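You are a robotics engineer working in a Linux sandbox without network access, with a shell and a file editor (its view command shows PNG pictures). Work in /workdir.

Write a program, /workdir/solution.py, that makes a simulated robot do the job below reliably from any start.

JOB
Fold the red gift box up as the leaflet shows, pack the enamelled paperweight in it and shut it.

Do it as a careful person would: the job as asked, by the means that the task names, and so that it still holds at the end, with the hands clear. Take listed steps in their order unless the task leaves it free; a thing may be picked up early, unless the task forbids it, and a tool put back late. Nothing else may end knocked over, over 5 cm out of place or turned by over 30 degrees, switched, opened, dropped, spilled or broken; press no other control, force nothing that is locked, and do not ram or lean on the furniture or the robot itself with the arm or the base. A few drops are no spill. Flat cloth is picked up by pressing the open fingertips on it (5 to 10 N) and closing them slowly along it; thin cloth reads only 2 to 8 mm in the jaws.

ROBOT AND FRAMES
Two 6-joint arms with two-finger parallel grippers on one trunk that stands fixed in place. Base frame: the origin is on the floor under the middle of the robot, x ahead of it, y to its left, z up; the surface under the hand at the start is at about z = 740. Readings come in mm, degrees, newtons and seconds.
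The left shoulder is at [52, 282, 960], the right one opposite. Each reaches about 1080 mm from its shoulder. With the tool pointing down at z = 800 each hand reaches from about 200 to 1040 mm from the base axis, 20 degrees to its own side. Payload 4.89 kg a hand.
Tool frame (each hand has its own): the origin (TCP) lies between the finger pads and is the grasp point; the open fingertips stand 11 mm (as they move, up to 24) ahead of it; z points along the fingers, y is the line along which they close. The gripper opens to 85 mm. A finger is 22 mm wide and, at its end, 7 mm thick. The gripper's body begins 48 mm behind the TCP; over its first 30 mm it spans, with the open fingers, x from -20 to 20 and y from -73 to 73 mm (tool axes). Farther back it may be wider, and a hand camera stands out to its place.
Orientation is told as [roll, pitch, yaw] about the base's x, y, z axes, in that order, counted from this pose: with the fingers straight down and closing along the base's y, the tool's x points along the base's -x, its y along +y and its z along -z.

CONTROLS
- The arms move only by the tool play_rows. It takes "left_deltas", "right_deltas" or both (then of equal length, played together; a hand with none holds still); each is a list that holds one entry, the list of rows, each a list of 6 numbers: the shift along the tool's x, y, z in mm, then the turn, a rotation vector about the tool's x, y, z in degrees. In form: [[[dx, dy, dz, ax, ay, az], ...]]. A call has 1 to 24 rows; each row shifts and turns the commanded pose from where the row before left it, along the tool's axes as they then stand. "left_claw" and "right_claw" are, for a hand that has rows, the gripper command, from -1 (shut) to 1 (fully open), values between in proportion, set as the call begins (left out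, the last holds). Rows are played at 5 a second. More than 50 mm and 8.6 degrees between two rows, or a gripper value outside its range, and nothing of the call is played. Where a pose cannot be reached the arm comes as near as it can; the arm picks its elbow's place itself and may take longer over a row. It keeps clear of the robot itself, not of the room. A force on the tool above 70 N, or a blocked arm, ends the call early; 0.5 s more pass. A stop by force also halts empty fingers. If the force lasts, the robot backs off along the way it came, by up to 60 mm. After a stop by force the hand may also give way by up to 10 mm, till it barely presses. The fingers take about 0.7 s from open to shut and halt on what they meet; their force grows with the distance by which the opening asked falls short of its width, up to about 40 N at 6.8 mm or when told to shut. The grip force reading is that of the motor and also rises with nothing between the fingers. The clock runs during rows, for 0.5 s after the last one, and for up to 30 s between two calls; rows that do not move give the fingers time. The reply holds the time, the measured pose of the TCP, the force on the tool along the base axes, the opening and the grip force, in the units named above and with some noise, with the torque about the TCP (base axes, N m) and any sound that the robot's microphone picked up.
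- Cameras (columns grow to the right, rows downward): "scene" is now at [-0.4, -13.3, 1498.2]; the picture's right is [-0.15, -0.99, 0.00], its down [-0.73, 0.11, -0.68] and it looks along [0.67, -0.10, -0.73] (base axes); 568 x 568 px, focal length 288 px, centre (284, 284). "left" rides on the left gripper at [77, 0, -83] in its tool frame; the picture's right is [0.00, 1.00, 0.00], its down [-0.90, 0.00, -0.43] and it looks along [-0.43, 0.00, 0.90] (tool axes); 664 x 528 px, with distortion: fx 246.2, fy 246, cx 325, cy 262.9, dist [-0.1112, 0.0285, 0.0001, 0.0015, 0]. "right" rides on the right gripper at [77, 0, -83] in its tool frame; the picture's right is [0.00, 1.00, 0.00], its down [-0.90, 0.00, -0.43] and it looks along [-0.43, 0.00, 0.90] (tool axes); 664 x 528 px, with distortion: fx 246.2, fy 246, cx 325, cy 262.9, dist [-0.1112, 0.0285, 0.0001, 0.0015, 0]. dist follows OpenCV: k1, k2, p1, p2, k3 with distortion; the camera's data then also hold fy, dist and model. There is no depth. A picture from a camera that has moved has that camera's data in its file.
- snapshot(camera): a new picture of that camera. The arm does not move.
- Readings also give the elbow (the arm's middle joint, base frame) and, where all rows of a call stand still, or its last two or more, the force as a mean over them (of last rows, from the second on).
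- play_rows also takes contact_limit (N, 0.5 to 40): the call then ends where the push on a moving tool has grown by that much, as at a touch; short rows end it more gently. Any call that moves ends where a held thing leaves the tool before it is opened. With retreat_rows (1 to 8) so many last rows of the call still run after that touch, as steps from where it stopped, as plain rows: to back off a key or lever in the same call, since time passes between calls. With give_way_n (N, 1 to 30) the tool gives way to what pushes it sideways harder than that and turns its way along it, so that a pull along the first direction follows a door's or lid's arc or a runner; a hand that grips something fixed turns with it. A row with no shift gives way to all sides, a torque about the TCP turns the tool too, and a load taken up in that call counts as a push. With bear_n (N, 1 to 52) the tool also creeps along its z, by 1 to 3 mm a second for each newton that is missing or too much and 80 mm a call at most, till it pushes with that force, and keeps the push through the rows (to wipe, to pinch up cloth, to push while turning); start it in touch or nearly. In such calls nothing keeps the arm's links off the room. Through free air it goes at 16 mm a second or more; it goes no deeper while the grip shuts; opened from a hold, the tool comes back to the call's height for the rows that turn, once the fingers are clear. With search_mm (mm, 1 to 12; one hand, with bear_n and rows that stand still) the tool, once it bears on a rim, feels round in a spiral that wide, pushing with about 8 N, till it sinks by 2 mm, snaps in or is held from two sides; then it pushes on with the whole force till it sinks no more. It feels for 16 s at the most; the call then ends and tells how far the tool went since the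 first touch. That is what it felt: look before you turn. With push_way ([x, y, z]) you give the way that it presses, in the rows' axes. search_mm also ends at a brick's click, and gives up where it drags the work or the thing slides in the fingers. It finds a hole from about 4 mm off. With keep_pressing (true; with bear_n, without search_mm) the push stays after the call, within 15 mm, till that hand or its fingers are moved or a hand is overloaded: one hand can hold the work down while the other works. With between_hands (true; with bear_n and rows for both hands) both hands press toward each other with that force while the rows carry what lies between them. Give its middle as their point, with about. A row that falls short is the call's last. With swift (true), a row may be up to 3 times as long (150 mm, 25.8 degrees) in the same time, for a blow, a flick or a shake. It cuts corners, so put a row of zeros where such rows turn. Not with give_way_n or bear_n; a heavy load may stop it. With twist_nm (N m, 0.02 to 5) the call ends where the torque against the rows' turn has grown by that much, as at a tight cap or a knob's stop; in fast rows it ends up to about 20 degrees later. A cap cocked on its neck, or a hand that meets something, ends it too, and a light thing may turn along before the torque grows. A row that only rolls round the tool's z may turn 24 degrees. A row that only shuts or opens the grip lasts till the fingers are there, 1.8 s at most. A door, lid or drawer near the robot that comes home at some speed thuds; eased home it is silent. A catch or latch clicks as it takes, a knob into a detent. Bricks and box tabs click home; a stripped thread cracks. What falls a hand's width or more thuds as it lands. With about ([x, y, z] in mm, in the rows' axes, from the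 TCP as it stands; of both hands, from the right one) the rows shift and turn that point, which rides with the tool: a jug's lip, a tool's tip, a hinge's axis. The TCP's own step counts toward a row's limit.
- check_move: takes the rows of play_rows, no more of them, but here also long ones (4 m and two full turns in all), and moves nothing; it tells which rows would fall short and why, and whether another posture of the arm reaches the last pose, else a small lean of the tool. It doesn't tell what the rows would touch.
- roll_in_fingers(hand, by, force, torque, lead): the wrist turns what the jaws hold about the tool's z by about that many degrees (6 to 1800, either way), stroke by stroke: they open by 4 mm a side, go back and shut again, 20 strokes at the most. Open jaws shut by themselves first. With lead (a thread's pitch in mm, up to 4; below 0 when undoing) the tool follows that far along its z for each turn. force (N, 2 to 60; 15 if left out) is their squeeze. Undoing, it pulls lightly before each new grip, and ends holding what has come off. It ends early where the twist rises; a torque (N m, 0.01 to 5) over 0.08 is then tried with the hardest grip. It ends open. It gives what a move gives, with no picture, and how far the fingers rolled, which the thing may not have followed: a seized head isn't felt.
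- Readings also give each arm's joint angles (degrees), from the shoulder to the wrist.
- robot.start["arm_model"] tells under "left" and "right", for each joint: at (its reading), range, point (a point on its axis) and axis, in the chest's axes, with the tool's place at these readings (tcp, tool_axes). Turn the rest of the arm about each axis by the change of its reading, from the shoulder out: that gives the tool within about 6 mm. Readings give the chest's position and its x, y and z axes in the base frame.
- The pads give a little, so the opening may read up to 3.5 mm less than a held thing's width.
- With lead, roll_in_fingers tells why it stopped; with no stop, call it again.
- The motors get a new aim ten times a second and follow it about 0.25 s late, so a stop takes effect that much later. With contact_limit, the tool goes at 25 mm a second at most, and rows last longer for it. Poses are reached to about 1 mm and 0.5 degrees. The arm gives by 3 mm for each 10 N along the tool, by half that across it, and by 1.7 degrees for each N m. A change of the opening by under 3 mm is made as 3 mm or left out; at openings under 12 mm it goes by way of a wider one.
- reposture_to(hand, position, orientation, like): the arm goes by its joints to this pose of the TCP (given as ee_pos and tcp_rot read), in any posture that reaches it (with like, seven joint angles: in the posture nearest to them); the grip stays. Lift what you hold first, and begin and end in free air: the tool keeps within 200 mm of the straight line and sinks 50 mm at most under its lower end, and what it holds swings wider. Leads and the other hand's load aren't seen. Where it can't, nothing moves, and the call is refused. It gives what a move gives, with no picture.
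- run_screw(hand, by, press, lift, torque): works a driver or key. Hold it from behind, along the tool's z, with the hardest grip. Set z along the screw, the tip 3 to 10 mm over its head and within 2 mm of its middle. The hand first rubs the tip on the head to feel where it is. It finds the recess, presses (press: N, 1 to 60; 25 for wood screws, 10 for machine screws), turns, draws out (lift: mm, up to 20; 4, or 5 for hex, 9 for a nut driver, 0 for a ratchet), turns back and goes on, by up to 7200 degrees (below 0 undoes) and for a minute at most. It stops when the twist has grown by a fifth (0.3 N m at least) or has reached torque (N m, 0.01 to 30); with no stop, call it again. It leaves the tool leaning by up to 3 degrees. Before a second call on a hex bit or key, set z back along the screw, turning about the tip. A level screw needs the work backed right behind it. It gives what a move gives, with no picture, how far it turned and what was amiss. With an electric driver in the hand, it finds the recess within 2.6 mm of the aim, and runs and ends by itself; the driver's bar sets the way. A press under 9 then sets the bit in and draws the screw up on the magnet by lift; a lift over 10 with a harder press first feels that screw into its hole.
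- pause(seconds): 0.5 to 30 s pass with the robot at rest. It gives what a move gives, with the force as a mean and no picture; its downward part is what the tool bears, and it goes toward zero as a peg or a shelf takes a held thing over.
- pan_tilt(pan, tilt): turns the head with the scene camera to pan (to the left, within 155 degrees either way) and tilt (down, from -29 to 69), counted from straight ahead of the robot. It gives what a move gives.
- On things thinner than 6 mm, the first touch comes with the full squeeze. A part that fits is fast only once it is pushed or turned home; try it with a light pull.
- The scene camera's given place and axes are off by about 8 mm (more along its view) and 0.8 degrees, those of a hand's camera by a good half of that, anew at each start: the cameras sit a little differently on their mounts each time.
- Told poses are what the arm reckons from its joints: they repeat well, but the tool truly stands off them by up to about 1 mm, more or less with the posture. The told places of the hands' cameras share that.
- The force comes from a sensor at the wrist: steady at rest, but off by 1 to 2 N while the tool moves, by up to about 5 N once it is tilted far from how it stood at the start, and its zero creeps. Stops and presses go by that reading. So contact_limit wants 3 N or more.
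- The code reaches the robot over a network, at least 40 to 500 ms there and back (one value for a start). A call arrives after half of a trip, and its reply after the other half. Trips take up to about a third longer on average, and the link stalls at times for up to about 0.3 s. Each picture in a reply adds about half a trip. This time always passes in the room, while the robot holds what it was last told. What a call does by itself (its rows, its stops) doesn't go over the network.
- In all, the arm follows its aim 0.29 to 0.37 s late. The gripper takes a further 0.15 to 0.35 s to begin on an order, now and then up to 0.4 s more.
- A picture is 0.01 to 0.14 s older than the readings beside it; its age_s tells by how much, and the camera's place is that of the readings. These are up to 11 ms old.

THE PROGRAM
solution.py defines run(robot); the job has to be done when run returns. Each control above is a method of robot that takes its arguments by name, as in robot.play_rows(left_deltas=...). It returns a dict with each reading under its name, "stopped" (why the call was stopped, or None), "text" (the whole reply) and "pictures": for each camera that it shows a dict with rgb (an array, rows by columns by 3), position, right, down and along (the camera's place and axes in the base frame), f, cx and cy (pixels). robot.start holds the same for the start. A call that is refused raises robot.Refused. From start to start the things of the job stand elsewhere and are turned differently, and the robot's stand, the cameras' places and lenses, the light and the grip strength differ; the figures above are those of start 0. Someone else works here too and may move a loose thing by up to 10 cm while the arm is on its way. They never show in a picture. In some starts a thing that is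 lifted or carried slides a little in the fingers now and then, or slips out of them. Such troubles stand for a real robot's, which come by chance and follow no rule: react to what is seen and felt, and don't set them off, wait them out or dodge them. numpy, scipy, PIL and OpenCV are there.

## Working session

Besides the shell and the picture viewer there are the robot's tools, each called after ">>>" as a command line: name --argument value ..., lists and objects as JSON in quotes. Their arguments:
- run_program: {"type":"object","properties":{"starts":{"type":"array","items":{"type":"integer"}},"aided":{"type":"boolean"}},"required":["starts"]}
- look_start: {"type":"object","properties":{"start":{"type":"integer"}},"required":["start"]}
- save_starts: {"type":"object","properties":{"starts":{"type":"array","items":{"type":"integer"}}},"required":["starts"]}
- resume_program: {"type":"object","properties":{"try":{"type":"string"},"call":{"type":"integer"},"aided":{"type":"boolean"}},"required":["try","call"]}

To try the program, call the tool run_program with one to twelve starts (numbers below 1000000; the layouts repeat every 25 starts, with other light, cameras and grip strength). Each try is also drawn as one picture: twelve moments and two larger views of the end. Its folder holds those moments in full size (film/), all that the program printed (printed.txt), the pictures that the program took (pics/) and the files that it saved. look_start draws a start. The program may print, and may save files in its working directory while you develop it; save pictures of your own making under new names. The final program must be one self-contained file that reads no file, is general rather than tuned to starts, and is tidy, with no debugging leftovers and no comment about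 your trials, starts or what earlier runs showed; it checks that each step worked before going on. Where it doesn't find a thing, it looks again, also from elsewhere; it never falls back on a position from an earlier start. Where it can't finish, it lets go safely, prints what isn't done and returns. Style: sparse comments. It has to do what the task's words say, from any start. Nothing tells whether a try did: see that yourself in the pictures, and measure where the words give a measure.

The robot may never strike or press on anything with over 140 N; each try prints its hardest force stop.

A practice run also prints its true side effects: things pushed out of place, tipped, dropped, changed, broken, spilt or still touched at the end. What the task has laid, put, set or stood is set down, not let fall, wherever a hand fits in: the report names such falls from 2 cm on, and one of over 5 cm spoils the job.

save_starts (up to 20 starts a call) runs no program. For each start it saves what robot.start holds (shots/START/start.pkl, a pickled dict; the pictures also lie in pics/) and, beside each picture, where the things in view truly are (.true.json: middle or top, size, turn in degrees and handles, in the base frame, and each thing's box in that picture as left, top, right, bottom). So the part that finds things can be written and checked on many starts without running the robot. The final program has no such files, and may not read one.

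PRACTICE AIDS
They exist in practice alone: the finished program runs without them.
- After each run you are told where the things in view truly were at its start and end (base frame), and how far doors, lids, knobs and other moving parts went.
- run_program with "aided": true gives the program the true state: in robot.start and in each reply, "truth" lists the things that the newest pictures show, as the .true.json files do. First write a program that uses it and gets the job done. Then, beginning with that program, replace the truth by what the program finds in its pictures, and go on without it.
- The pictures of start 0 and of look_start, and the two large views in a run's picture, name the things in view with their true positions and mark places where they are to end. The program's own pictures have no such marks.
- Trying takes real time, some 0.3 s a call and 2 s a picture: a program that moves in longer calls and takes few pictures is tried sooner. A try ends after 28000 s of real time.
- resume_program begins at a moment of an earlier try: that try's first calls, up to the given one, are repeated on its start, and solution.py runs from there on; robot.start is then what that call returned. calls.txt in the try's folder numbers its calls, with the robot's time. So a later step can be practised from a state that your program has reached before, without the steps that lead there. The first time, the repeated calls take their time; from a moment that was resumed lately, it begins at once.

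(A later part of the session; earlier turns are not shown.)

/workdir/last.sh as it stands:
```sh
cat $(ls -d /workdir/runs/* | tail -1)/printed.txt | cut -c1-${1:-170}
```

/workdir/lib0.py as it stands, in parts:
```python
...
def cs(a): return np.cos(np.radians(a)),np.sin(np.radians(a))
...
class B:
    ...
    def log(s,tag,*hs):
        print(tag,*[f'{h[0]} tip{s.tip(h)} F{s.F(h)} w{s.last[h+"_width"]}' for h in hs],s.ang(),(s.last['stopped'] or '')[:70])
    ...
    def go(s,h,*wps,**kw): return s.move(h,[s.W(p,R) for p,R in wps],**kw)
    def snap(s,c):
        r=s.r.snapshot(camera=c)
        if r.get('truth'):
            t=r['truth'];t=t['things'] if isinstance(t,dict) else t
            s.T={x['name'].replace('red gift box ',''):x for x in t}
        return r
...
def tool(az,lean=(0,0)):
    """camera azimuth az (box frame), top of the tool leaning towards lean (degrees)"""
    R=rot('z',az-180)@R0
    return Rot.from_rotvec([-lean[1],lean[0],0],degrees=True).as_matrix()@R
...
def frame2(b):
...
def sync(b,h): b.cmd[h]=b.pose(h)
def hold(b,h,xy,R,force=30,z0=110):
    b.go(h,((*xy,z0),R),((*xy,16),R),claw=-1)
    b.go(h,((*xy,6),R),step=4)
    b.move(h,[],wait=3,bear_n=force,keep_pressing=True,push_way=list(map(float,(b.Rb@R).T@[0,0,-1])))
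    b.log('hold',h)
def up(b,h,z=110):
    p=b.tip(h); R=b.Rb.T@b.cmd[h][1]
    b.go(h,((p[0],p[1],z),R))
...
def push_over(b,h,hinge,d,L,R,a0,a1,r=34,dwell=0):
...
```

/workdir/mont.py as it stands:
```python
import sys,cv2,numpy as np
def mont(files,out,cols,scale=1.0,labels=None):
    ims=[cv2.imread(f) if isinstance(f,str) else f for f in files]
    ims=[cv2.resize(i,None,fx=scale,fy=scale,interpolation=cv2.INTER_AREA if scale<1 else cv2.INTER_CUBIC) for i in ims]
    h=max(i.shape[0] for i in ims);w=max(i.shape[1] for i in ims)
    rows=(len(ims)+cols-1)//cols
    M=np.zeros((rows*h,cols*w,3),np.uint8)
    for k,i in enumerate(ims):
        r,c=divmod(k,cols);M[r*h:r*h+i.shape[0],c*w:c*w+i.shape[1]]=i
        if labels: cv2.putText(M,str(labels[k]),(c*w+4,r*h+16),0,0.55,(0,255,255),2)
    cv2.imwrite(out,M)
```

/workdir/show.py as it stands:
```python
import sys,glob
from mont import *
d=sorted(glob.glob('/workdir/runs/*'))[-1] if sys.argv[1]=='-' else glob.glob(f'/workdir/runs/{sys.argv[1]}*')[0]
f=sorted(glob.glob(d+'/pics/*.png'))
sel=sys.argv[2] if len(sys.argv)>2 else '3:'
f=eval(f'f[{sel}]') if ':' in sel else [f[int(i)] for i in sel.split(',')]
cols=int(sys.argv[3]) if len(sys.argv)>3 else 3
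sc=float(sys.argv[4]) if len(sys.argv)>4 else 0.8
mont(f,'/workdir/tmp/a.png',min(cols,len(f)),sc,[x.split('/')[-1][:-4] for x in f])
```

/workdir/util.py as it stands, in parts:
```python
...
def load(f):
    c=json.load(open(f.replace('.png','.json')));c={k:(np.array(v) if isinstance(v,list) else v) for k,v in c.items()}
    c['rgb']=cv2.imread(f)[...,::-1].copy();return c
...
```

```bash
cd /workdir; ./last.sh 150 | head -20; python3 show.py - 3: 3 .8
```

```text
hold l tip[-9.8 -0.6  6.7] F[-4.8 -0.9 28.3] w0.0  | [495.0, 101.0, 741.0] -11.0 t0 
 table r tip[152.7   0.4   0.2] F[ 0.8 -0.   2.2] w0.0  | [495.0, 101.0, 741.0] -11.0 t0 
 pre r tip[145.4   0.4   0.5] F[5.7 1.3 0.1] w0.0  | [495.0, 101.0, 741.0] -11.0 t0 
 pre r tip[145.3   0.3   1.8] F[12.8  2.3 -0.6] w0.0 rs=2 | [495.0, 101.0, 741.0] -11.0 t0 
lifted r tip[131.5  -0.   32.7] F[9.4 0.3 4.4] w0.0 rs=47 | [495.0, 101.0, 741.0] -11.0 t0 
rel r tip[152.6  -0.    3.5] F[-0.2  0.6 -0.5] w0.0 rs=19 | [495.0, 101.0, 741.0] -11.0 t0 
over r tip[78.9  0.5 27.7] F[1.8 0.8 1. ] w0.0 rs=134 | [495.0, 101.0, 741.0] -11.0 t0 
back r tip[123.7  -0.2  30.7] F[ 0.8 -0.3 -0.7] w0.0 rs=78 | [495.0, 101.0, 741.0] -11.0 t0 
h l tip[-9.7 -0.6  6.7] F[-4.6 -0.8 31.5] w0.0 rs=78 | [495.0, 101.0, 741.0] -11.0 t0 
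ear r tip[ 85.3 -30.5  13. ] F[-0.2 -0.  -0.5] w56.3 rfe=134 rs=79 | [496.0, 101.0, 741.0] -11.0 t0 
pinch r tip[ 89.3 -25.9  12.3] F[-7.5 -0.1 -0.5] w8.1 rfe=172 rs=89 | [496.0, 101.0, 741.0] -11.0 t0 
31.1
done r tip[ 92.8 -26.2 110.9] F[-0.  -0.4 -0.9] w56.0 rfe=100 rs=72 | [496.0, 101.0, 741.0] -11.0 t0 
ear r tip[86.1 30.2 13.1] F[-0.7  0.5 -0.4] w56.0 rbe=135 rs=78 rfe=100 | [496.0, 101.0, 741.0] -11.0 t0 
pinch r tip[89.6 26.4 11.7] F[-7.4  1.9 -0.3] w8.4 rbe=172 rs=89 rfe=100 | [496.0, 101.0, 741.0] -11.0 t0 
30.3
done r tip[ 93.2  26.3 110.8] F[-0.3  0.5 -1. ] w55.7 rbe=99 rfe=100 rs=68 | [496.0, 100.0, 741.0] -11.0 t0 
hold r tip[10.3 -0.2  6.8] F[-8.7 -5.1 30. ] w0.0 rfe=100 rs=68 rbe=99 | [496.0, 101.0, 741.0] -11.0 t0 
 table l tip[-153.6   -0.3   -0.3] F[-9.8  4.4 35.6] w0.0 rfe=100 rs=68 rbe=99 | [496.0, 101.0, 741.0] -11.0 t0 
STOP stopped in row 6 (left hand): the force on the tool passed its limit at 70 N (the readings are from after the stop); the commanded pose is now th
```

View /workdir/tmp/a.png

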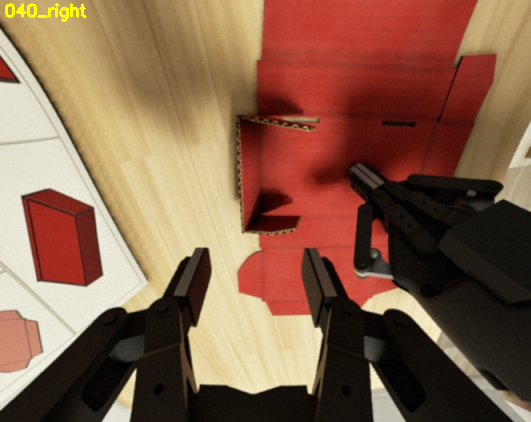

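```bash
cd /workdir && ls && cat lib0.py && echo ------- && cat exp.py && cat util.py show.py last.sh
```

```text
exp.py
last.sh
lib0.py
mont.py
pics
runs
shots
show.py
solution.py
start0
tmp
util.py
import numpy as np, cv2, pickle, os
from scipy.spatial.transform import Rotation as Rot, Slerp
np.set_printoptions(precision=1,suppress=True,linewidth=200)
R0=np.diag([-1.,1.,-1.])
def rpy(r): return Rot.from_euler('xyz',r,degrees=True).as_matrix()@R0
def to_rpy(R): return Rot.from_matrix(R@R0).as_euler('xyz',degrees=True)
def rot(ax,a): return Rot.from_euler(ax,a,degrees=True).as_matrix()
def cs(a): return np.cos(np.radians(a)),np.sin(np.radians(a))
TIP=24.
class B:
    def __init__(s,robot):
        s.r=robot; s.last=robot.start
        s.cmd={h:s.pose(h) for h in('left','right')}
        s.T={}; s.upd()
    def upd(s):
        t=s.last.get('truth')
        if t:
            t=t['things'] if isinstance(t,dict) else t
            s.T={x['name'].replace('red gift box ',''):x for x in t}
    def frame(s):
        b=s.T['red gift box']; s.o=np.array([b['centre'][0],b['centre'][1],740.]); s.yaw=b['yaw']; s.Rb=rot('z',s.yaw)
    def ang(s):
        b=s.T.get('red gift box',{})
        return ' '.join(f"{''.join(w[0] for w in n.split()) if ' ' in n else n}={t['now']:.0f}" for n,t in s.T.items() if 'now' in t and abs(t['now'])>0.5)+f" | {b.get('centre')} {b.get('yaw')} t{b.get('tilt')}"
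    def pose(s,h): return np.array(s.last[h+'_ee_pos'],float),rpy(s.last[h+'_tcp_rot'])
    def W(s,p,R):
        Q=s.Rb@R
        return s.o+s.Rb@np.array(p,float)-TIP*Q[:,2],Q
    def tip(s,h):
        p,R=s.pose(h); return s.Rb.T@(p+TIP*R[:,2]-s.o)
    def F(s,h): return s.Rb.T@np.array(s.last[h+'_force'])
    def log(s,tag,*hs):
        print(tag,*[f'{h[0]} tip{s.tip(h)} F{s.F(h)} w{s.last[h+"_width"]}' for h in hs],s.ang(),(s.last['stopped'] or '')[:70])
    def rows(s,h,wps,step=45,ang=8):
        p,R=s.cmd[h]; out=[]
        for q,Q in wps:
            q=np.array(q,float)
            rv=Rot.from_matrix(R.T@Q).as_rotvec(degrees=True)
            n=max(1,int(np.ceil(max(np.linalg.norm(q-p)/step,np.linalg.norm(rv)/ang))))
            dR=Rot.from_rotvec(rv/n,degrees=True).as_matrix(); d=(q-p)/n
            for i in range(n):
                out.append(list(map(float,np.r_[R.T@d,rv/n]))); R=R@dR
            p=q
        return out,(p,R)
    def move(s,h,wps,step=45,ang=8,claw=None,wait=0,**kw):
        rows,end=s.rows(h,wps,step,ang); rows+=[[0.]*6]*wait
        for i in range(0,len(rows),24):
            a={h+'_deltas':[rows[i:i+24]]}
            if claw is not None: a[h+'_claw']=claw
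            s.last=s.r.play_rows(**a,**kw); s.upd()
            if s.last['stopped']:
                end=s.pose(h)
                if 'contact_limit' not in kw: print('STOP',s.last['stopped'])
                break
        extra=[l for l in s.last['text'].split('\n') if not l.startswith(('clock','left_','right_','chest','head','left j','right j','stopped'))]
        if extra: print('TEXT',extra)
        s.cmd[h]=end
        if 'bear_n' in kw or 'give_way_n' in kw: s.cmd[h]=s.pose(h)
        return s.last
    def go(s,h,*wps,**kw): return s.move(h,[s.W(p,R) for p,R in wps],**kw)
    def snap(s,c):
        r=s.r.snapshot(camera=c)
        if r.get('truth'):
            t=r['truth'];t=t['things'] if isinstance(t,dict) else t
            s.T={x['name'].replace('red gift box ',''):x for x in t}
        return r
    def pause(s,t): s.last=s.r.pause(seconds=t); s.upd()

def tool(az,lean=(0,0)):
    """camera azimuth az (box frame), top of the tool leaning towards lean (degrees)"""
    R=rot('z',az-180)@R0
    return Rot.from_rotvec([-lean[1],lean[0],0],degrees=True).as_matrix()@R
PIV={'left side':(-91.5,0),'right side':(91.5,0),'front wall':(0,-56.5),'back wall':(0,56.5)}
def frame2(b):
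    t=b.T['red gift box']; b.frame()
    P=[(0,0)];Q=[t['centre'][:2]]
    for n,p in PIV.items():
        if n in b.T: P.append(p);Q.append(b.T[n]['pivot'][:2])
    P=np.array(P,float);Q=np.array(Q,float)
    a=[np.radians(t['yaw'])]
    if len(P)>2:
        H=(P-P.mean(0)).T@(Q-Q.mean(0)); a.append(np.arctan2(H[0,1]-H[1,0],H[0,0]+H[1,1]))
    b.yaw=np.degrees(np.angle(np.exp(1j*np.array(a)).sum())); b.Rb=rot('z',b.yaw)
    b.o[:2]=(Q-P@b.Rb[:2,:2].T).mean(0)
def sync(b,h): b.cmd[h]=b.pose(h)
def hold(b,h,xy,R,force=30,z0=110):
    b.go(h,((*xy,z0),R),((*xy,16),R),claw=-1)
    b.go(h,((*xy,6),R),step=4)
    b.move(h,[],wait=3,bear_n=force,keep_pressing=True,push_way=list(map(float,(b.Rb@R).T@[0,0,-1])))
    b.log('hold',h)
def up(b,h,z=110):
    p=b.tip(h); R=b.Rb.T@b.cmd[h][1]
    b.go(h,((p[0],p[1],z),R))
def lift_edge(b,h,hinge,d,L,R,top=50,N=15,z0=110):
    hinge=np.array([*hinge,0.]);d=np.array([*d,0.]);Z=np.array([0,0,1.])
    at=lambda u,z:(hinge+d*(u+11)+Z*z,R)
    b.go(h,at(L+7,z0),at(L+7,8),claw=-1)
    b.go(h,at(L+7,-2),step=3,wait=2); z=b.tip(h)[2]; b.log(' table',h)
    u=L-2
    for i in range(4):
        b.go(h,at(u,z-.3),step=3,wait=2); f=b.F(h)@d; b.log(' pre',h)
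        if abs(f-N)<3: break
        if i==3: raise SystemExit
        u-=np.clip((N-f)*.3,-3,3.5)
    u0=u+N*.3-L
    def arc(a,N):
        c,s=cs(a); return at(u0+L*c+1.2*s-N*c*.3,z-.5+L*s+1.2*(1-c)-N*s*.4+min(a/15,1)*1.2*c)
    b.go(h,*[arc(a,N) for a in np.arange(0,top+.1,3.5)]); b.log('lifted',h)
    c,s=cs(top)
    b.go(h,at(L*c+8,L*s+8),at(L+7,L*s+8),at(L+7,3),wait=1); b.log('rel',h)
    return u0
def push_over(b,h,hinge,d,L,R,a0,a1,r=34,dwell=0):
    hinge=np.array([*hinge,0.]);d=np.array([*d,0.]);Z=np.array([0,0,1.])
    at=lambda u,z:(hinge+d*(u+11)+Z*z,R)
    def push(a):
        c,s=cs(a)
        if a<=90: return at((L-1)*c+s,max(1.4+(L-1)*s-(L-1-r),2))
        return at(r*c+1.35*s,1.4+r*s-1.35*c)
    b.go(h,*[push(a) for a in np.arange(a1,a0-7,-7.5)[::-1]],wait=2); b.log('over',h)
    if dwell: b.pause(dwell)
    b.go(h,*[push(a) for a in np.arange(a1,min(a1/2,75)-10,-15)]); b.log('back',h)
def ear(b,h,sx,sy):
    R=tool(-90 if h=='right' else 90)
    w=56.; f1=lambda x,y,z=12:((sx*(x+w/2),sy*y,z),R)     # x: pad face of the inner finger
    b.go(h,f1(124,92,110),claw=w/42.5-1)
    b.go(h,f1(124,92))
    b.go(h,f1(100,92),f1(80,88),f1(66,76),f1(60,64),f1(58,45),f1(58,30),step=10,wait=1); b.log('ear',h)
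    b.go(h,f1(93-w/2,26),wait=4,claw=-1); b.log('pinch',h); print(b.last[h+'_gripper_force'])
    b.pause(2)
    b.go(h,f1(93-w/2,26),wait=3,claw=w/42.5-1); 
    b.go(h,f1(93-w/2,26,110)); b.log('done',h)

def drag(b,h,o,yaw,at=(0,0),force=12,az=None):
    frame2(b); turn=(yaw-b.yaw+180)%360-180
    az=180-b.yaw-turn/2
    R=tool(az)
    b.go(h,((*at,130),R),claw=1); b.go(h,((*at,0),R)); b.go(h,((*at,-20),R),contact_limit=4,step=3)
    p=b.tip(h); p[2]-=force*.3
    b.go(h,(p,R),wait=2); b.log('press',h)
    o0,y0=b.o.copy(),b.yaw; wps=[]
    for t in np.linspace(0,1,int(max(abs(turn)/6,np.linalg.norm(np.array(o)-o0[:2])/20))+2)[1:]:
        b.o[:2]=o0[:2]+t*(np.array(o)-o0[:2]); b.Rb=rot('z',y0+t*turn); wps.append(b.W(p,R))
    b.move(h,wps,wait=1); b.log('dragged',h)
    up(b,h,130); frame2(b)
def park(b,h):
    up(b,h,130); s=1 if h=='left' else -1
    b.move(h,[([b.o[0]-30,b.o[1]+s*260,960],rpy([0,0,0]))])
-------
def run(robot):
    b=B(robot); frame2(b)
    b.go('right',((160,-60,150),tool(-90)),claw=-1)
    hold(b,'left',(-10,0),tool(120,(-18,18)))
    R=tool(-20)
    R=tool(0)
    lift_edge(b,'right',(91.5,0),(1,0),43.3,R)
    push_over(b,'right',(91.5,0),(1,0),43.3,R,20,135,dwell=5); b.log('h','left')
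    up(b,'right'); frame2(b)
    ear(b,'right',1,-1); ear(b,'right',1,1); b.snap('right')
    up(b,'left',130); b.go('left',((-170,60,150),tool(180)))
    hold(b,'right',(10,0),tool(-90,(12,-22)))
    R=tool(180)
    lift_edge(b,'left',(-91.5,0),(-1,0),43.3,R)
    push_over(b,'left',(-91.5,0),(-1,0),43.3,R,20,135,dwell=5)
    up(b,'left'); frame2(b)
    ear(b,'left',-1,-1); ear(b,'left',-1,1); b.snap('left')
    b.snap('scene'); b.log('end')
import json,cv2,numpy as np
def load(f):
    c=json.load(open(f.replace('.png','.json')));c={k:(np.array(v) if isinstance(v,list) else v) for k,v in c.items()}
    c['rgb']=cv2.imread(f)[...,::-1].copy();return c
def proj(c,P):
    d=P-c['position'];z=d@c['along'];x=d@c['right']/z;y=d@c['down']/z
    if 'dist' in c:
        k1,k2,p1,p2,k3=c['dist'];r=x*x+y*y;g=1+k1*r+k2*r*r+k3*r**3
        x,y=x*g+2*p1*x*y+p2*(r+2*x*x),y*g+p1*(r+2*y*y)+2*p2*x*y
    return np.stack([c['f']*x+c['cx'],c.get('fy',c['f'])*y+c['cy']],-1)
def rect(c,o,yaw,z,xr,yr,s):
    X,Y=np.meshgrid(np.arange(xr[0],xr[1],1/s),np.arange(yr[1],yr[0],-1/s));a=np.radians(yaw)
    P=np.stack([o[0]+X*np.cos(a)-Y*np.sin(a),o[1]+X*np.sin(a)+Y*np.cos(a),X*0+z],-1)
    uv=proj(c,P).astype(np.float32)
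    return cv2.remap(c['rgb'],uv[...,0],uv[...,1],cv2.INTER_CUBIC)
import sys,glob
from mont import *
d=sorted(glob.glob('/workdir/runs/*'))[-1] if sys.argv[1]=='-' else glob.glob(f'/workdir/runs/{sys.argv[1]}*')[0]
f=sorted(glob.glob(d+'/pics/*.png'))
sel=sys.argv[2] if len(sys.argv)>2 else '3:'
f=eval(f'f[{sel}]') if ':' in sel else [f[int(i)] for i in sel.split(',')]
cols=int(sys.argv[3]) if len(sys.argv)>3 else 3
sc=float(sys.argv[4]) if len(sys.argv)>4 else 0.8
mont(f,'/workdir/tmp/a.png',min(cols,len(f)),sc,[x.split('/')[-1][:-4] for x in f])
cat $(ls -d /workdir/runs/* | tail -1)/printed.txt | cut -c1-${1:-170}
```

```bash
cd /workdir && ls runs && cat runs/015_start11/calls.txt | head -120 && cat runs/015_start11/printed.txt | cut -c1-220 | tail -70
```

```text
003_start17
004_start4
005_start4
006_start4
007_start4
008_start4
009_start4
010_start3
011_start3
012_start11
013_start11
014_start11
015_start11
1 2.8 s play_rows
2 6.3 s play_rows
3 7.9 s play_rows
4 9.4 s play_rows
5 13.3 s play_rows
6 15.4 s play_rows
7 17.5 s play_rows
8 19.0 s play_rows
9 22.9 s play_rows
10 24.7 s play_rows
11 29.4 s play_rows
12 35.1 s pause
13 37.2 s play_rows
14 38.7 s play_rows
15 42.0 s play_rows
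16 43.5 s play_rows
17 47.4 s play_rows
18 49.4 s play_rows
19 52.1 s pause
20 54.8 s play_rows
21 57.3 s play_rows
22 58.9 s play_rows
23 60.4 s play_rows
24 64.3 s play_rows
25 66.2 s play_rows
26 69.0 s pause
27 71.7 s play_rows
28 73.2 s play_rows
29 73.4 s snapshot
30 75.1 s play_rows
31 77.8 s play_rows
32 81.0 s play_rows
33 82.5 s play_rows
34 84.0 s play_rows
35 86.0 s play_rows
36 88.1 s play_rows
37 90.0 s play_rows
38 91.5 s play_rows
39 93.4 s play_rows
40 95.1 s play_rows
hold l tip[-9.8 -0.6  6.7] F[-4.8 -0.9 28.3] w0.0  | [495.0, 101.0, 741.0] -11.0 t0 
 table r tip[152.7   0.4   0.2] F[ 0.8 -0.   2.2] w0.0  | [495.0, 101.0, 741.0] -11.0 t0 
 pre r tip[145.4   0.4   0.5] F[5.7 1.3 0.1] w0.0  | [495.0, 101.0, 741.0] -11.0 t0 
 pre r tip[145.3   0.3   1.8] F[12.8  2.3 -0.6] w0.0 rs=2 | [495.0, 101.0, 741.0] -11.0 t0 
lifted r tip[131.5  -0.   32.7] F[9.4 0.3 4.4] w0.0 rs=47 | [495.0, 101.0, 741.0] -11.0 t0 
rel r tip[152.6  -0.    3.5] F[-0.2  0.6 -0.5] w0.0 rs=19 | [495.0, 101.0, 741.0] -11.0 t0 
over r tip[78.9  0.5 27.7] F[1.8 0.8 1. ] w0.0 rs=134 | [495.0, 101.0, 741.0] -11.0 t0 
back r tip[123.7  -0.2  30.7] F[ 0.8 -0.3 -0.7] w0.0 rs=78 | [495.0, 101.0, 741.0] -11.0 t0 
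h l tip[-9.7 -0.6  6.7] F[-4.6 -0.8 31.5] w0.0 rs=78 | [495.0, 101.0, 741.0] -11.0 t0 
ear r tip[ 85.3 -30.5  13. ] F[-0.2 -0.  -0.5] w56.3 rfe=134 rs=79 | [496.0, 101.0, 741.0] -11.0 t0 
pinch r tip[ 89.3 -25.9  12.3] F[-7.5 -0.1 -0.5] w8.1 rfe=172 rs=89 | [496.0, 101.0, 741.0] -11.0 t0 
31.1
done r tip[ 92.8 -26.2 110.9] F[-0.  -0.4 -0.9] w56.0 rfe=100 rs=72 | [496.0, 101.0, 741.0] -11.0 t0 
ear r tip[86.1 30.2 13.1] F[-0.7  0.5 -0.4] w56.0 rbe=135 rs=78 rfe=100 | [496.0, 101.0, 741.0] -11.0 t0 
pinch r tip[89.6 26.4 11.7] F[-7.4  1.9 -0.3] w8.4 rbe=172 rs=89 rfe=100 | [496.0, 101.0, 741.0] -11.0 t0 
30.3
done r tip[ 93.2  26.3 110.8] F[-0.3  0.5 -1. ] w55.7 rbe=99 rfe=100 rs=68 | [496.0, 100.0, 741.0] -11.0 t0 
hold r tip[10.3 -0.2  6.8] F[-8.7 -5.1 30. ] w0.0 rfe=100 rs=68 rbe=99 | [496.0, 101.0, 741.0] -11.0 t0 
 table l tip[-153.6   -0.3   -0.3] F[-9.8  4.4 35.6] w0.0 rfe=100 rs=68 rbe=99 | [496.0, 101.0, 741.0] -11.0 t0 
STOP stopped in row 6 (left hand): the force on the tool passed its limit at 70 N (the readings are from after the stop); the commanded pose is now the measured one
TEXT ['stops so far: 1, the hardest at 70 N']
 pre l tip[-147.3   -0.6   -0.1] F[-2.1  0.9  7.2] w0.0 rfe=100 rs=68 rbe=99 | [497.0, 101.0, 741.0] -11.0 t0 stopped in row 6 (left hand): the force on the tool passed its limit a
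STOP stopped in row 4 (left hand): the force on the tool passed its limit at 70 N (the readings are from after the stop); the commanded pose is now the measured one
TEXT ['stops so far: 2, the hardest at 70 N']
 pre l tip[-143.    -0.3    0. ] F[-0.6 -0.1  1.2] w0.0 rfe=100 rs=68 rbe=99 | [498.0, 100.0, 741.0] -11.0 t0 stopped in row 4 (left hand): the force on the tool passed its limit a
TEXT ['stops so far: 2, the hardest at 70 N']
 pre l tip[-138.8   -0.3    0.1] F[-2.6 -0.1  3.3] w0.0 rfe=100 rbe=99 rs=68 | [502.0, 100.0, 741.0] -10.0 t0 
TEXT ['stops so far: 2, the hardest at 70 N']
 pre l tip[-134.     0.5    0. ] F[-1.9  1.8  4.2] w0.0 rfe=99 rbe=99 rs=68 | [507.0, 99.0, 741.0] -11.0 t0 
```

```bash
cd /workdir && ls tmp pics | head -60; python3 - <<'E'
import json
print(json.dumps(json.load(open('shots/11/pics/000_scene.true.json')))[:5000])
E
```

```text
pics:

tmp:
a.png
b.png
grip.pkl
m.png
{"time_s": 0.0, "things": [{"name": "red gift box", "centre": [495.0, 101.0, 741.0], "size": [183.0, 113.0, 3.0], "yaw": -11.0, "tilt": 0, "foot_top_z": [740.0, 743.0], "box": [187, 264, 231, 316]}, {"name": "enamelled paperweight", "centre": [499.0, -238.0, 751.0], "size": [130.0, 42.0, 22.0], "yaw": 11.0, "tilt": 0, "foot_top_z": [740.0, 762.0], "box": [303, 250, 334, 287]}, {"name": "red gift box inside", "top": [496.0, 102.0, 743.0], "size": [156.0, 76.0], "yaw": -11.0}, {"name": "red gift box right back ear", "centre": [621.0, 156.0, 741.0], "handles": [[620.0, 175.0, 741.0]], "moves": "turns", "axis": [0.98, -0.18, 0.0], "pivot": [617.0, 132.0, 741.0], "now": 0.0, "shut_open": [90.0, 0.0], "box": [181, 255, 199, 265]}, {"name": "red gift box back wall", "centre": [510.0, 178.0, 741.0], "moves": "turns", "axis": [0.98, -0.18, 0.0], "pivot": [506.0, 156.0, 741.0], "now":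 -0.0, "shut_open": [90.0, 0.0], "box": [171, 265, 196, 317]}, {"name": "red gift box right lid wing", "centre": [625.0, 233.0, 741.0], "handles": [[638.0, 240.0, 741.0]], "moves": "turns", "axis": [-0.18, -0.98, 0.0], "pivot": [609.0, 233.0, 741.0], "now": 0.0, "shut_open": [90.0, 0.0], "box": [152, 258, 180, 266]}, {"name": "red gift box right side", "centre": [607.0, 80.0, 741.0], "moves": "turns", "axis": [-0.18, -0.98, 0.0], "pivot": [585.0, 84.0, 741.0], "now": 0.0, "shut_open": [90.0, 0.0], "box": [197, 254, 231, 265]}, {"name": "red gift box lid", "centre": [523.0, 249.0, 741.0], "moves": "turns", "axis": [0.98, -0.18, 0.0], "pivot": [514.0, 199.0, 741.0], "now": -0.0, "shut_open": [90.0, 0.0], "box": [135, 266, 182, 316]}, {"name": "red gift box lid flap", "centre": [536.0, 317.0, 741.0], "handles": [[538.0, 326.0, 741.0]], "moves": "turns", "axis": [0.98, -0.18, 0.0], "pivot": [533.0, 300.0, 741.0], "now": 0.0, "shut_open": [90.0, 0.0], "box": [125, 268, 149, 314]}, {"name": "red gift box right front ear", "centre": [592.0, 1.0, 741.0], "handles": [[584.0, -19.0, 741.0]], "moves": "turns", "axis": [-0.98, 0.18, 0.0], "pivot": [597.0, 27.0, 741.0], "now": -0.0, "shut_open": [90.0, 0.0], "box": [231, 254, 248, 264]}, {"name": "red gift box front wall", "centre": [481.0, 24.0, 741.0], "moves": "turns", "axis": [-0.98, 0.18, 0.0], "pivot": [485.0, 45.0, 741.0], "now": -0.0, "shut_open": [90.0, 0.0], "box": [227, 264, 245, 316]}, {"name": "red gift box left back ear", "centre": [399.0, 198.0, 741.0], "handles": [[411.0, 214.0, 741.0]], "moves": "turns", "axis": [0.98, -0.18, 0.0], "pivot": [393.0, 174.0, 741.0], "now": 0.0, "shut_open": [90.0, 0.0], "box": [168, 317, 188, 330]}, {"name": "red gift box left lid wing", "centre": [423.0, 271.0, 741.0], "handles": [[414.0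, 282.0, 741.0]], "moves": "turns", "axis": [0.18, 0.98, 0.0], "pivot": [438.0, 265.0, 741.0], "now": 0.0, "shut_open": [90.0, 0.0], "box": [138, 315, 170, 327]}, {"name": "red gift box wall top", "centre": [476.0, -1.0, 741.0], "moves": "turns", "axis": [-0.98, 0.18, 0.0], "pivot": [477.0, 3.0, 741.0], "now": -0.0, "shut_open": [90.0, 0.0], "box": [242, 265, 247, 314]}, {"name": "red gift box left side", "centre": [384.0, 122.0, 741.0], "moves": "turns", "axis": [0.18, 0.98, 0.0], "pivot": [405.0, 118.0, 741.0], "now": 0.0, "shut_open": [90.0, 0.0], "box": [185, 315, 226, 330]}, {"name": "red gift box inner wall", "centre": [472.0, -25.0, 741.0], "handles": [[469.0, -38.0, 741.0]], "moves": "turns", "axis": [-0.98, 0.18, 0.0], "pivot": [476.0, -4.0, 741.0], "now": -0.0, "shut_open": [90.0, 0.0], "box": [244, 265, 261, 314]}]}
```

View /workdir/start0/pics/000_scene.png

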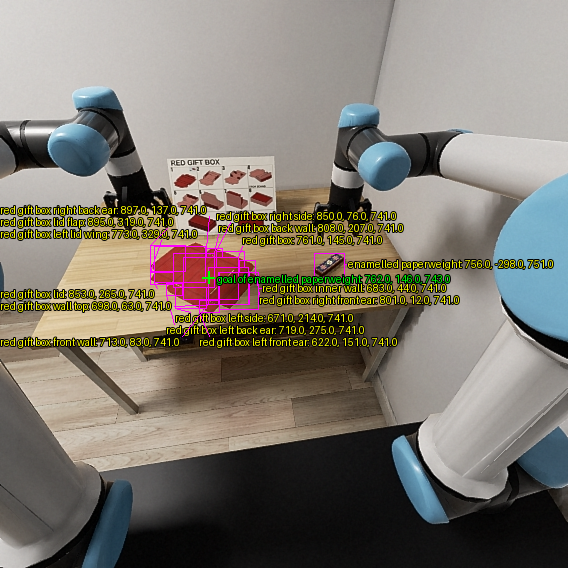

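```bash
cd /workdir && python3 - <<'E'
s=open('lib0.py').read()
s=s.replace('''    b.go(h,((p[0],p[1],z),R))
def lift_edge''','''    b.go(h,((p[0],p[1],z),R),wait=1); sync(b,h)
def lift_edge''')
s=s.replace('''    b.go(h,at(L+7,z0),at(L+7,8),claw=-1)
''','''    b.go(h,at(L+7,z0),at(L+7,12),claw=-1,wait=1); sync(b,h)
''')
s=s.replace("b.go(h,at(L+7,-2),step=3,wait=2)","b.go(h,at(L+7,-1.5),step=4,wait=2)")
s+='''
def ear2(b,h,sx,sy,R,top=160,z=7,z0=70):
    def at(a,r=40):
        c,s=cs(a); e=np.array([-s,c]); n=np.array([-c,-s])
        hx=100 if a<80 else 94
        corner=np.array([hx,53.3])+r*e-1.35*n
        ctr=corner-np.array([11*np.clip(n[0]*4,-1,1),13*np.clip(n[1]*4,-1,1)])
        return ((sx*ctr[0],sy*ctr[1],z),R)
    p=at(-14)[0]
    b.go(h,((p[0],p[1],z0),R),at(-14),claw=-1)
    b.go(h,*[at(a) for a in list(np.arange(0,top-5,15))+[top]],wait=2); b.log('ear',h)
    p=at(top)[0]
    b.go(h,((p[0]-sx*14,p[1]+sy*4,z),R),((p[0]-sx*26,p[1]+sy*12,z),R),((p[0]-sx*30,p[1]+sy*12,z0),R),step=15); b.log('done',h)
'''
open('lib0.py','w').write(s)
E
cat > exp.py <<'E'
def run(robot):
    b=B(robot); frame2(b)
    b.go('right',((160,-60,150),tool(-90)),claw=-1)
    hold(b,'left',(-25,0),tool(120,(-18,18)))
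    R=tool(0)
    lift_edge(b,'right',(91.5,0),(1,0),43.3,R)
    push_over(b,'right',(91.5,0),(1,0),43.3,R,20,137,dwell=20); b.log('h','left')
    up(b,'right',70); frame2(b)
    ear2(b,'right',1,-1,R); ear2(b,'right',1,1,R)
    up(b,'left',130); b.go('left',((-170,60,150),tool(180)))
    up(b,'right',110)
    hold(b,'right',(25,0),tool(-60,(14,-20)))
    R=tool(180)
    lift_edge(b,'left',(-91.5,0),(-1,0),43.3,R)
    push_over(b,'left',(-91.5,0),(-1,0),43.3,R,20,140,dwell=20)
    up(b,'left',70); frame2(b)
    ear2(b,'left',-1,-1,R); ear2(b,'left',-1,1,R)
    up(b,'right',130); b.go('right',((0,-170,150),tool(-90)))
    b.snap('scene'); b.log('end')
E
cat lib0.py exp.py > solution.py
```

```text
(no output)
```

>>> run_program --starts '[11]' --aided true

```text
start 11: the program ran to its end; ended at 95 s after 33 calls; force stops 1, the hardest at 70 N; side effects: gift is still touched; gift left side is still touched; picture: runs/016_start11/film.png
truly, at the start (base frame, mm): red gift box middle [495.0, 101.0, 741.0], turned -11.0 degrees; enamelled paperweight middle [499.0, -238.0, 751.0], turned 11.0 degrees; red gift box inside top [496.0, 102.0, 743.0], turned -11.0 degrees; red gift box right back ear middle [621.0, 156.0, 741.0], turned to 0.0 degrees (shut 90.0, open 0.0); red gift box back wall middle [510.0, 178.0, 741.0], turned to -0.0 degrees (shut 90.0, open 0.0); red gift box right lid wing middle [625.0, 233.0, 741.0], turned to 0.0 degrees (shut 90.0, open 0.0); red gift box right side middle [607.0, 80.0, 741.0], turned to 0.0 degrees (shut 90.0, open 0.0); red gift box lid middle [523.0, 249.0, 741.0], turned to -0.0 degrees (shut 90.0, open 0.0); red gift box lid flap middle [536.0, 317.0, 741.0], turned to 0.0 degrees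 (shut 90.0, open 0.0); red gift box right front ear middle [592.0, 1.0, 741.0], turned to -0.0 degrees (shut 90.0, open 0.0); red gift box front wall middle [481.0, 24.0, 741.0], turned to -0.0 degrees (shut 90.0, open 0.0); red gift box left back ear middle [399.0, 198.0, 741.0], turned to 0.0 degrees (shut 90.0, open 0.0); red gift box left lid wing middle [423.0, 271.0, 741.0], turned to 0.0 degrees (shut 90.0, open 0.0); red gift box wall top middle [476.0, -1.0, 741.0], turned to -0.0 degrees (shut 90.0, open 0.0); red gift box left side middle [384.0, 122.0, 741.0], turned to 0.0 degrees (shut 90.0, open 0.0); red gift box inner wall middle [472.0, -25.0, 741.0], turned to -0.0 degrees (shut 90.0, open 0.0)
truly, at the end (base frame, mm): red gift box middle [504.0, 99.0, 741.0], turned -11.0 degrees; enamelled paperweight middle [499.0, -238.0, 751.0], turned 11.0 degrees; red gift box inside top [505.0, 101.0, 743.0], turned -11.0 degrees; red gift box left side middle [393.0, 120.0, 742.0], turned to 0.0 degrees (shut 90.0, open 0.0); red gift box right front ear middle [564.0, 31.0, 769.0], turned to 82.3 degrees (shut 90.0, open 0.0); red gift box right side middle [600.0, 82.0, 762.0], turned to 74.9 degrees (shut 90.0, open 0.0); red gift box front wall middle [490.0, 22.0, 742.0], turned to 0.0 degrees (shut 90.0, open 0.0); red gift box right back ear middle [587.0, 141.0, 768.0], turned to 83.4 degrees (shut 90.0, open 0.0); red gift box left back ear middle [407.0, 196.0, 742.0], turned to 0.2 degrees (shut 90.0, open 0.0); red gift box left front ear middle [378.0, 41.0, 742.0], turned to 0.0 degrees (shut 90.0, open 0.0); red gift box back wall middle [518.0, 176.0, 741.0], turned to 0.0 degrees (shut 90.0, open 0.0); red gift box wall top middle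 [485.0, -2.0, 742.0], turned to 0.0 degrees (shut 90.0, open 0.0); red gift box inner wall middle [481.0, -26.0, 742.0], turned to 0.0 degrees (shut 90.0, open 0.0); red gift box left lid wing middle [431.0, 269.0, 742.0], turned to 0.0 degrees (shut 90.0, open 0.0); red gift box lid middle [532.0, 248.0, 741.0], turned to -0.0 degrees (shut 90.0, open 0.0); red gift box right lid wing middle [633.0, 232.0, 741.0], turned to 0.0 degrees (shut 90.0, open 0.0)
truly, parts that move: red gift box right back ear turns from 90 (shut) to 0 (open) degrees: 0 at the start, -1.5 to 160 on the way, 83.4 at the end; red gift box back wall turns from 90 (shut) to 0 (open) degrees: -0 at the start, -0 to 0.1 on the way, 0 at the end; red gift box right lid wing turns from 90 (shut) to 0 (open) degrees: 0 at the start, 0 to 0 on the way, 0 at the end; red gift box right side turns from 90 (shut) to 0 (open) degrees: 0 at the start, 0 to 135 on the way, 74.9 at the end; red gift box lid turns from 90 (shut) to 0 (open) degrees: -0 at the start, -0.1 to -0 on the way, -0 at the end; red gift box lid flap turns from 90 (shut) to 0 (open) degrees: 0 at the start, 0 to 0 on the way, -0 at the end; red gift box right front ear turns from 90 (shut) to 0 (open) degrees: -0 at the start, -1.5 to 157.9 on the way, 82.3 at the end; red gift box front wall turns from 90 (shut) to 0 (open) degrees: -0 at the start, -0 to -0 on the way, 0 at the end
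hold l tip[-24.6  -0.7   6.7] F[-5.3 -0.9 28. ] w0.0  | [495.0, 101.0, 741.0] -11.0 t0 
 table r tip[153.2   0.    0.1] F[-0.5  0.9  2.4] w0.0  | [496.0, 101.0, 741.0] -11.0 t0 
 pre r tip[145.3  -0.7   0.3] F[5.3 0.5 1. ] w0.0  | [496.0, 101.0, 741.0] -11.0 t0 
 pre r tip[145.5  -0.6   1.3] F[11.8  2.2 -0.5] w0.0 rs=1 | [495.0, 101.0, 741.0] -11.0 t0 
 pre r tip[145.5  -0.7   1.8] F[14.2  2.  -1.1] w0.0 rs=2 | [495.0, 101.0, 741.0] -11.0 t0 
lifted r tip[131.2  -1.1  32.8] F[10.3  0.8  5. ] w0.0 rs=49 | [495.0, 101.0, 741.0] -11.0 t0 
rel r tip[153.   -0.8   3.1] F[ 0.2 -0.1 -0.5] w0.0 rs=20 | [495.0, 101.0, 741.0] -11.0 t0 
over r tip[79.4 -0.7 27.1] F[3.  0.5 2.4] w0.0 rs=134 | [495.0, 101.0, 741.0] -11.0 t0 
back r tip[123.4  -0.2  30.5] F[-0.6  0.7 -0.9] w0.0 rs=80 rbe=-1 rfe=-1 | [496.0, 101.0, 741.0] -11.0 t0 
h l tip[-24.3  -0.8   6.7] F[-4.7 -1.  31.5] w0.0 rs=80 rbe=-1 rfe=-1 | [496.0, 101.0, 741.0] -11.0 t0 
ear r tip[ 68.1 -29.1   7.3] F[-0.5  0.2 -0.6] w0.0 rfe=158 rs=78 rbe=-1 | [496.0, 101.0, 741.0] -11.0 t0 
done r tip[ 37.8 -41.2  70.2] F[0.3 0.3 0.2] w0.0 rfe=82 rs=74 rbe=-1 | [496.0, 101.0, 741.0] -11.0 t0 
ear r tip[68.9 29.3  6.8] F[-0.8  0.4 -0.4] w0.0 rbe=160 rs=79 rfe=82 | [496.0, 100.0, 741.0] -11.0 t0 
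done r tip[38.5 41.4 69.8] F[ 0.3  0.6 -0.9] w0.0 rbe=84 rs=75 rfe=82 | [496.0, 100.0, 741.0] -11.0 t0 
hold r tip[25.3 -0.2  7. ] F[-7.8 -6.5 29.8] w0.0 rfe=82 rs=75 rbe=84 | [496.0, 101.0, 741.0] -11.0 t0 
 table l tip[-152.1    0.9    0. ] F[0.1 3.2 6.2] w0.0 rfe=82 rs=75 rbe=84 | [496.0, 101.0, 741.0] -11.0 t0 
STOP stopped in row 5 (left hand): the force on the tool passed its limit at 70 N (the readings are from after the stop); the commanded pose is now the measured one
TEXT ['stops so far: 1, the hardest at 70 N']
 pre l tip[-147.3    0.5    0. ] F[-1.1 -0.1  5. ] w0.0 rfe=82 rs=75 rbe=84 | [496.0, 101.0, 741.0] -11.0 t0 stopped in row 5 (left hand): the force on the tool passed its limit a
TEXT ['stops so far: 1, the hardest at 70 N']
 pre l tip[-141.6    0.1    0.1] F[-4.8  0.6  4.4] w0.0 rfe=82 rs=75 rbe=83 | [499.0, 100.0, 741.0] -11.0 t0 
TEXT ['stops so far: 1, the hardest at 70 N']
 pre l tip[-139.    -0.2    0. ] F[-5.4  0.4  4.4] w0.0 rfe=82 rs=75 rbe=83 | [502.0, 100.0, 741.0] -11.0 t0 
TEXT ['stops so far: 1, the hardest at 70 N']
 pre l tip[-136.7    0.1    0. ] F[-5.6 -0.3  5. ] w0.0 rfe=82 rs=75 rbe=83 | [504.0, 99.0, 741.0] -11.0 t0
```

```bash
cd /workdir; sh last.sh 150
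```

```text
hold l tip[-24.6  -0.7   6.7] F[-5.3 -0.9 28. ] w0.0  | [495.0, 101.0, 741.0] -11.0 t0 
 table r tip[153.2   0.    0.1] F[-0.5  0.9  2.4] w0.0  | [496.0, 101.0, 741.0] -11.0 t0 
 pre r tip[145.3  -0.7   0.3] F[5.3 0.5 1. ] w0.0  | [496.0, 101.0, 741.0] -11.0 t0 
 pre r tip[145.5  -0.6   1.3] F[11.8  2.2 -0.5] w0.0 rs=1 | [495.0, 101.0, 741.0] -11.0 t0 
 pre r tip[145.5  -0.7   1.8] F[14.2  2.  -1.1] w0.0 rs=2 | [495.0, 101.0, 741.0] -11.0 t0 
lifted r tip[131.2  -1.1  32.8] F[10.3  0.8  5. ] w0.0 rs=49 | [495.0, 101.0, 741.0] -11.0 t0 
rel r tip[153.   -0.8   3.1] F[ 0.2 -0.1 -0.5] w0.0 rs=20 | [495.0, 101.0, 741.0] -11.0 t0 
over r tip[79.4 -0.7 27.1] F[3.  0.5 2.4] w0.0 rs=134 | [495.0, 101.0, 741.0] -11.0 t0 
back r tip[123.4  -0.2  30.5] F[-0.6  0.7 -0.9] w0.0 rs=80 rbe=-1 rfe=-1 | [496.0, 101.0, 741.0] -11.0 t0 
h l tip[-24.3  -0.8   6.7] F[-4.7 -1.  31.5] w0.0 rs=80 rbe=-1 rfe=-1 | [496.0, 101.0, 741.0] -11.0 t0 
ear r tip[ 68.1 -29.1   7.3] F[-0.5  0.2 -0.6] w0.0 rfe=158 rs=78 rbe=-1 | [496.0, 101.0, 741.0] -11.0 t0 
done r tip[ 37.8 -41.2  70.2] F[0.3 0.3 0.2] w0.0 rfe=82 rs=74 rbe=-1 | [496.0, 101.0, 741.0] -11.0 t0 
ear r tip[68.9 29.3  6.8] F[-0.8  0.4 -0.4] w0.0 rbe=160 rs=79 rfe=82 | [496.0, 100.0, 741.0] -11.0 t0 
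done r tip[38.5 41.4 69.8] F[ 0.3  0.6 -0.9] w0.0 rbe=84 rs=75 rfe=82 | [496.0, 100.0, 741.0] -11.0 t0 
hold r tip[25.3 -0.2  7. ] F[-7.8 -6.5 29.8] w0.0 rfe=82 rs=75 rbe=84 | [496.0, 101.0, 741.0] -11.0 t0 
 table l tip[-152.1    0.9    0. ] F[0.1 3.2 6.2] w0.0 rfe=82 rs=75 rbe=84 | [496.0, 101.0, 741.0] -11.0 t0 
STOP stopped in row 5 (left hand): the force on the tool passed its limit at 70 N (the readings are from after the stop); the commanded pose is now th
TEXT ['stops so far: 1, the hardest at 70 N']
 pre l tip[-147.3    0.5    0. ] F[-1.1 -0.1  5. ] w0.0 rfe=82 rs=75 rbe=84 | [496.0, 101.0, 741.0] -11.0 t0 stopped in row 5 (left hand): the force o
TEXT ['stops so far: 1, the hardest at 70 N']
 pre l tip[-141.6    0.1    0.1] F[-4.8  0.6  4.4] w0.0 rfe=82 rs=75 rbe=83 | [499.0, 100.0, 741.0] -11.0 t0 
TEXT ['stops so far: 1, the hardest at 70 N']
 pre l tip[-139.    -0.2    0. ] F[-5.4  0.4  4.4] w0.0 rfe=82 rs=75 rbe=83 | [502.0, 100.0, 741.0] -11.0 t0 
TEXT ['stops so far: 1, the hardest at 70 N']
 pre l tip[-136.7    0.1    0. ] F[-5.6 -0.3  5. ] w0.0 rfe=82 rs=75 rbe=83 | [504.0, 99.0, 741.0] -11.0 t0 
```

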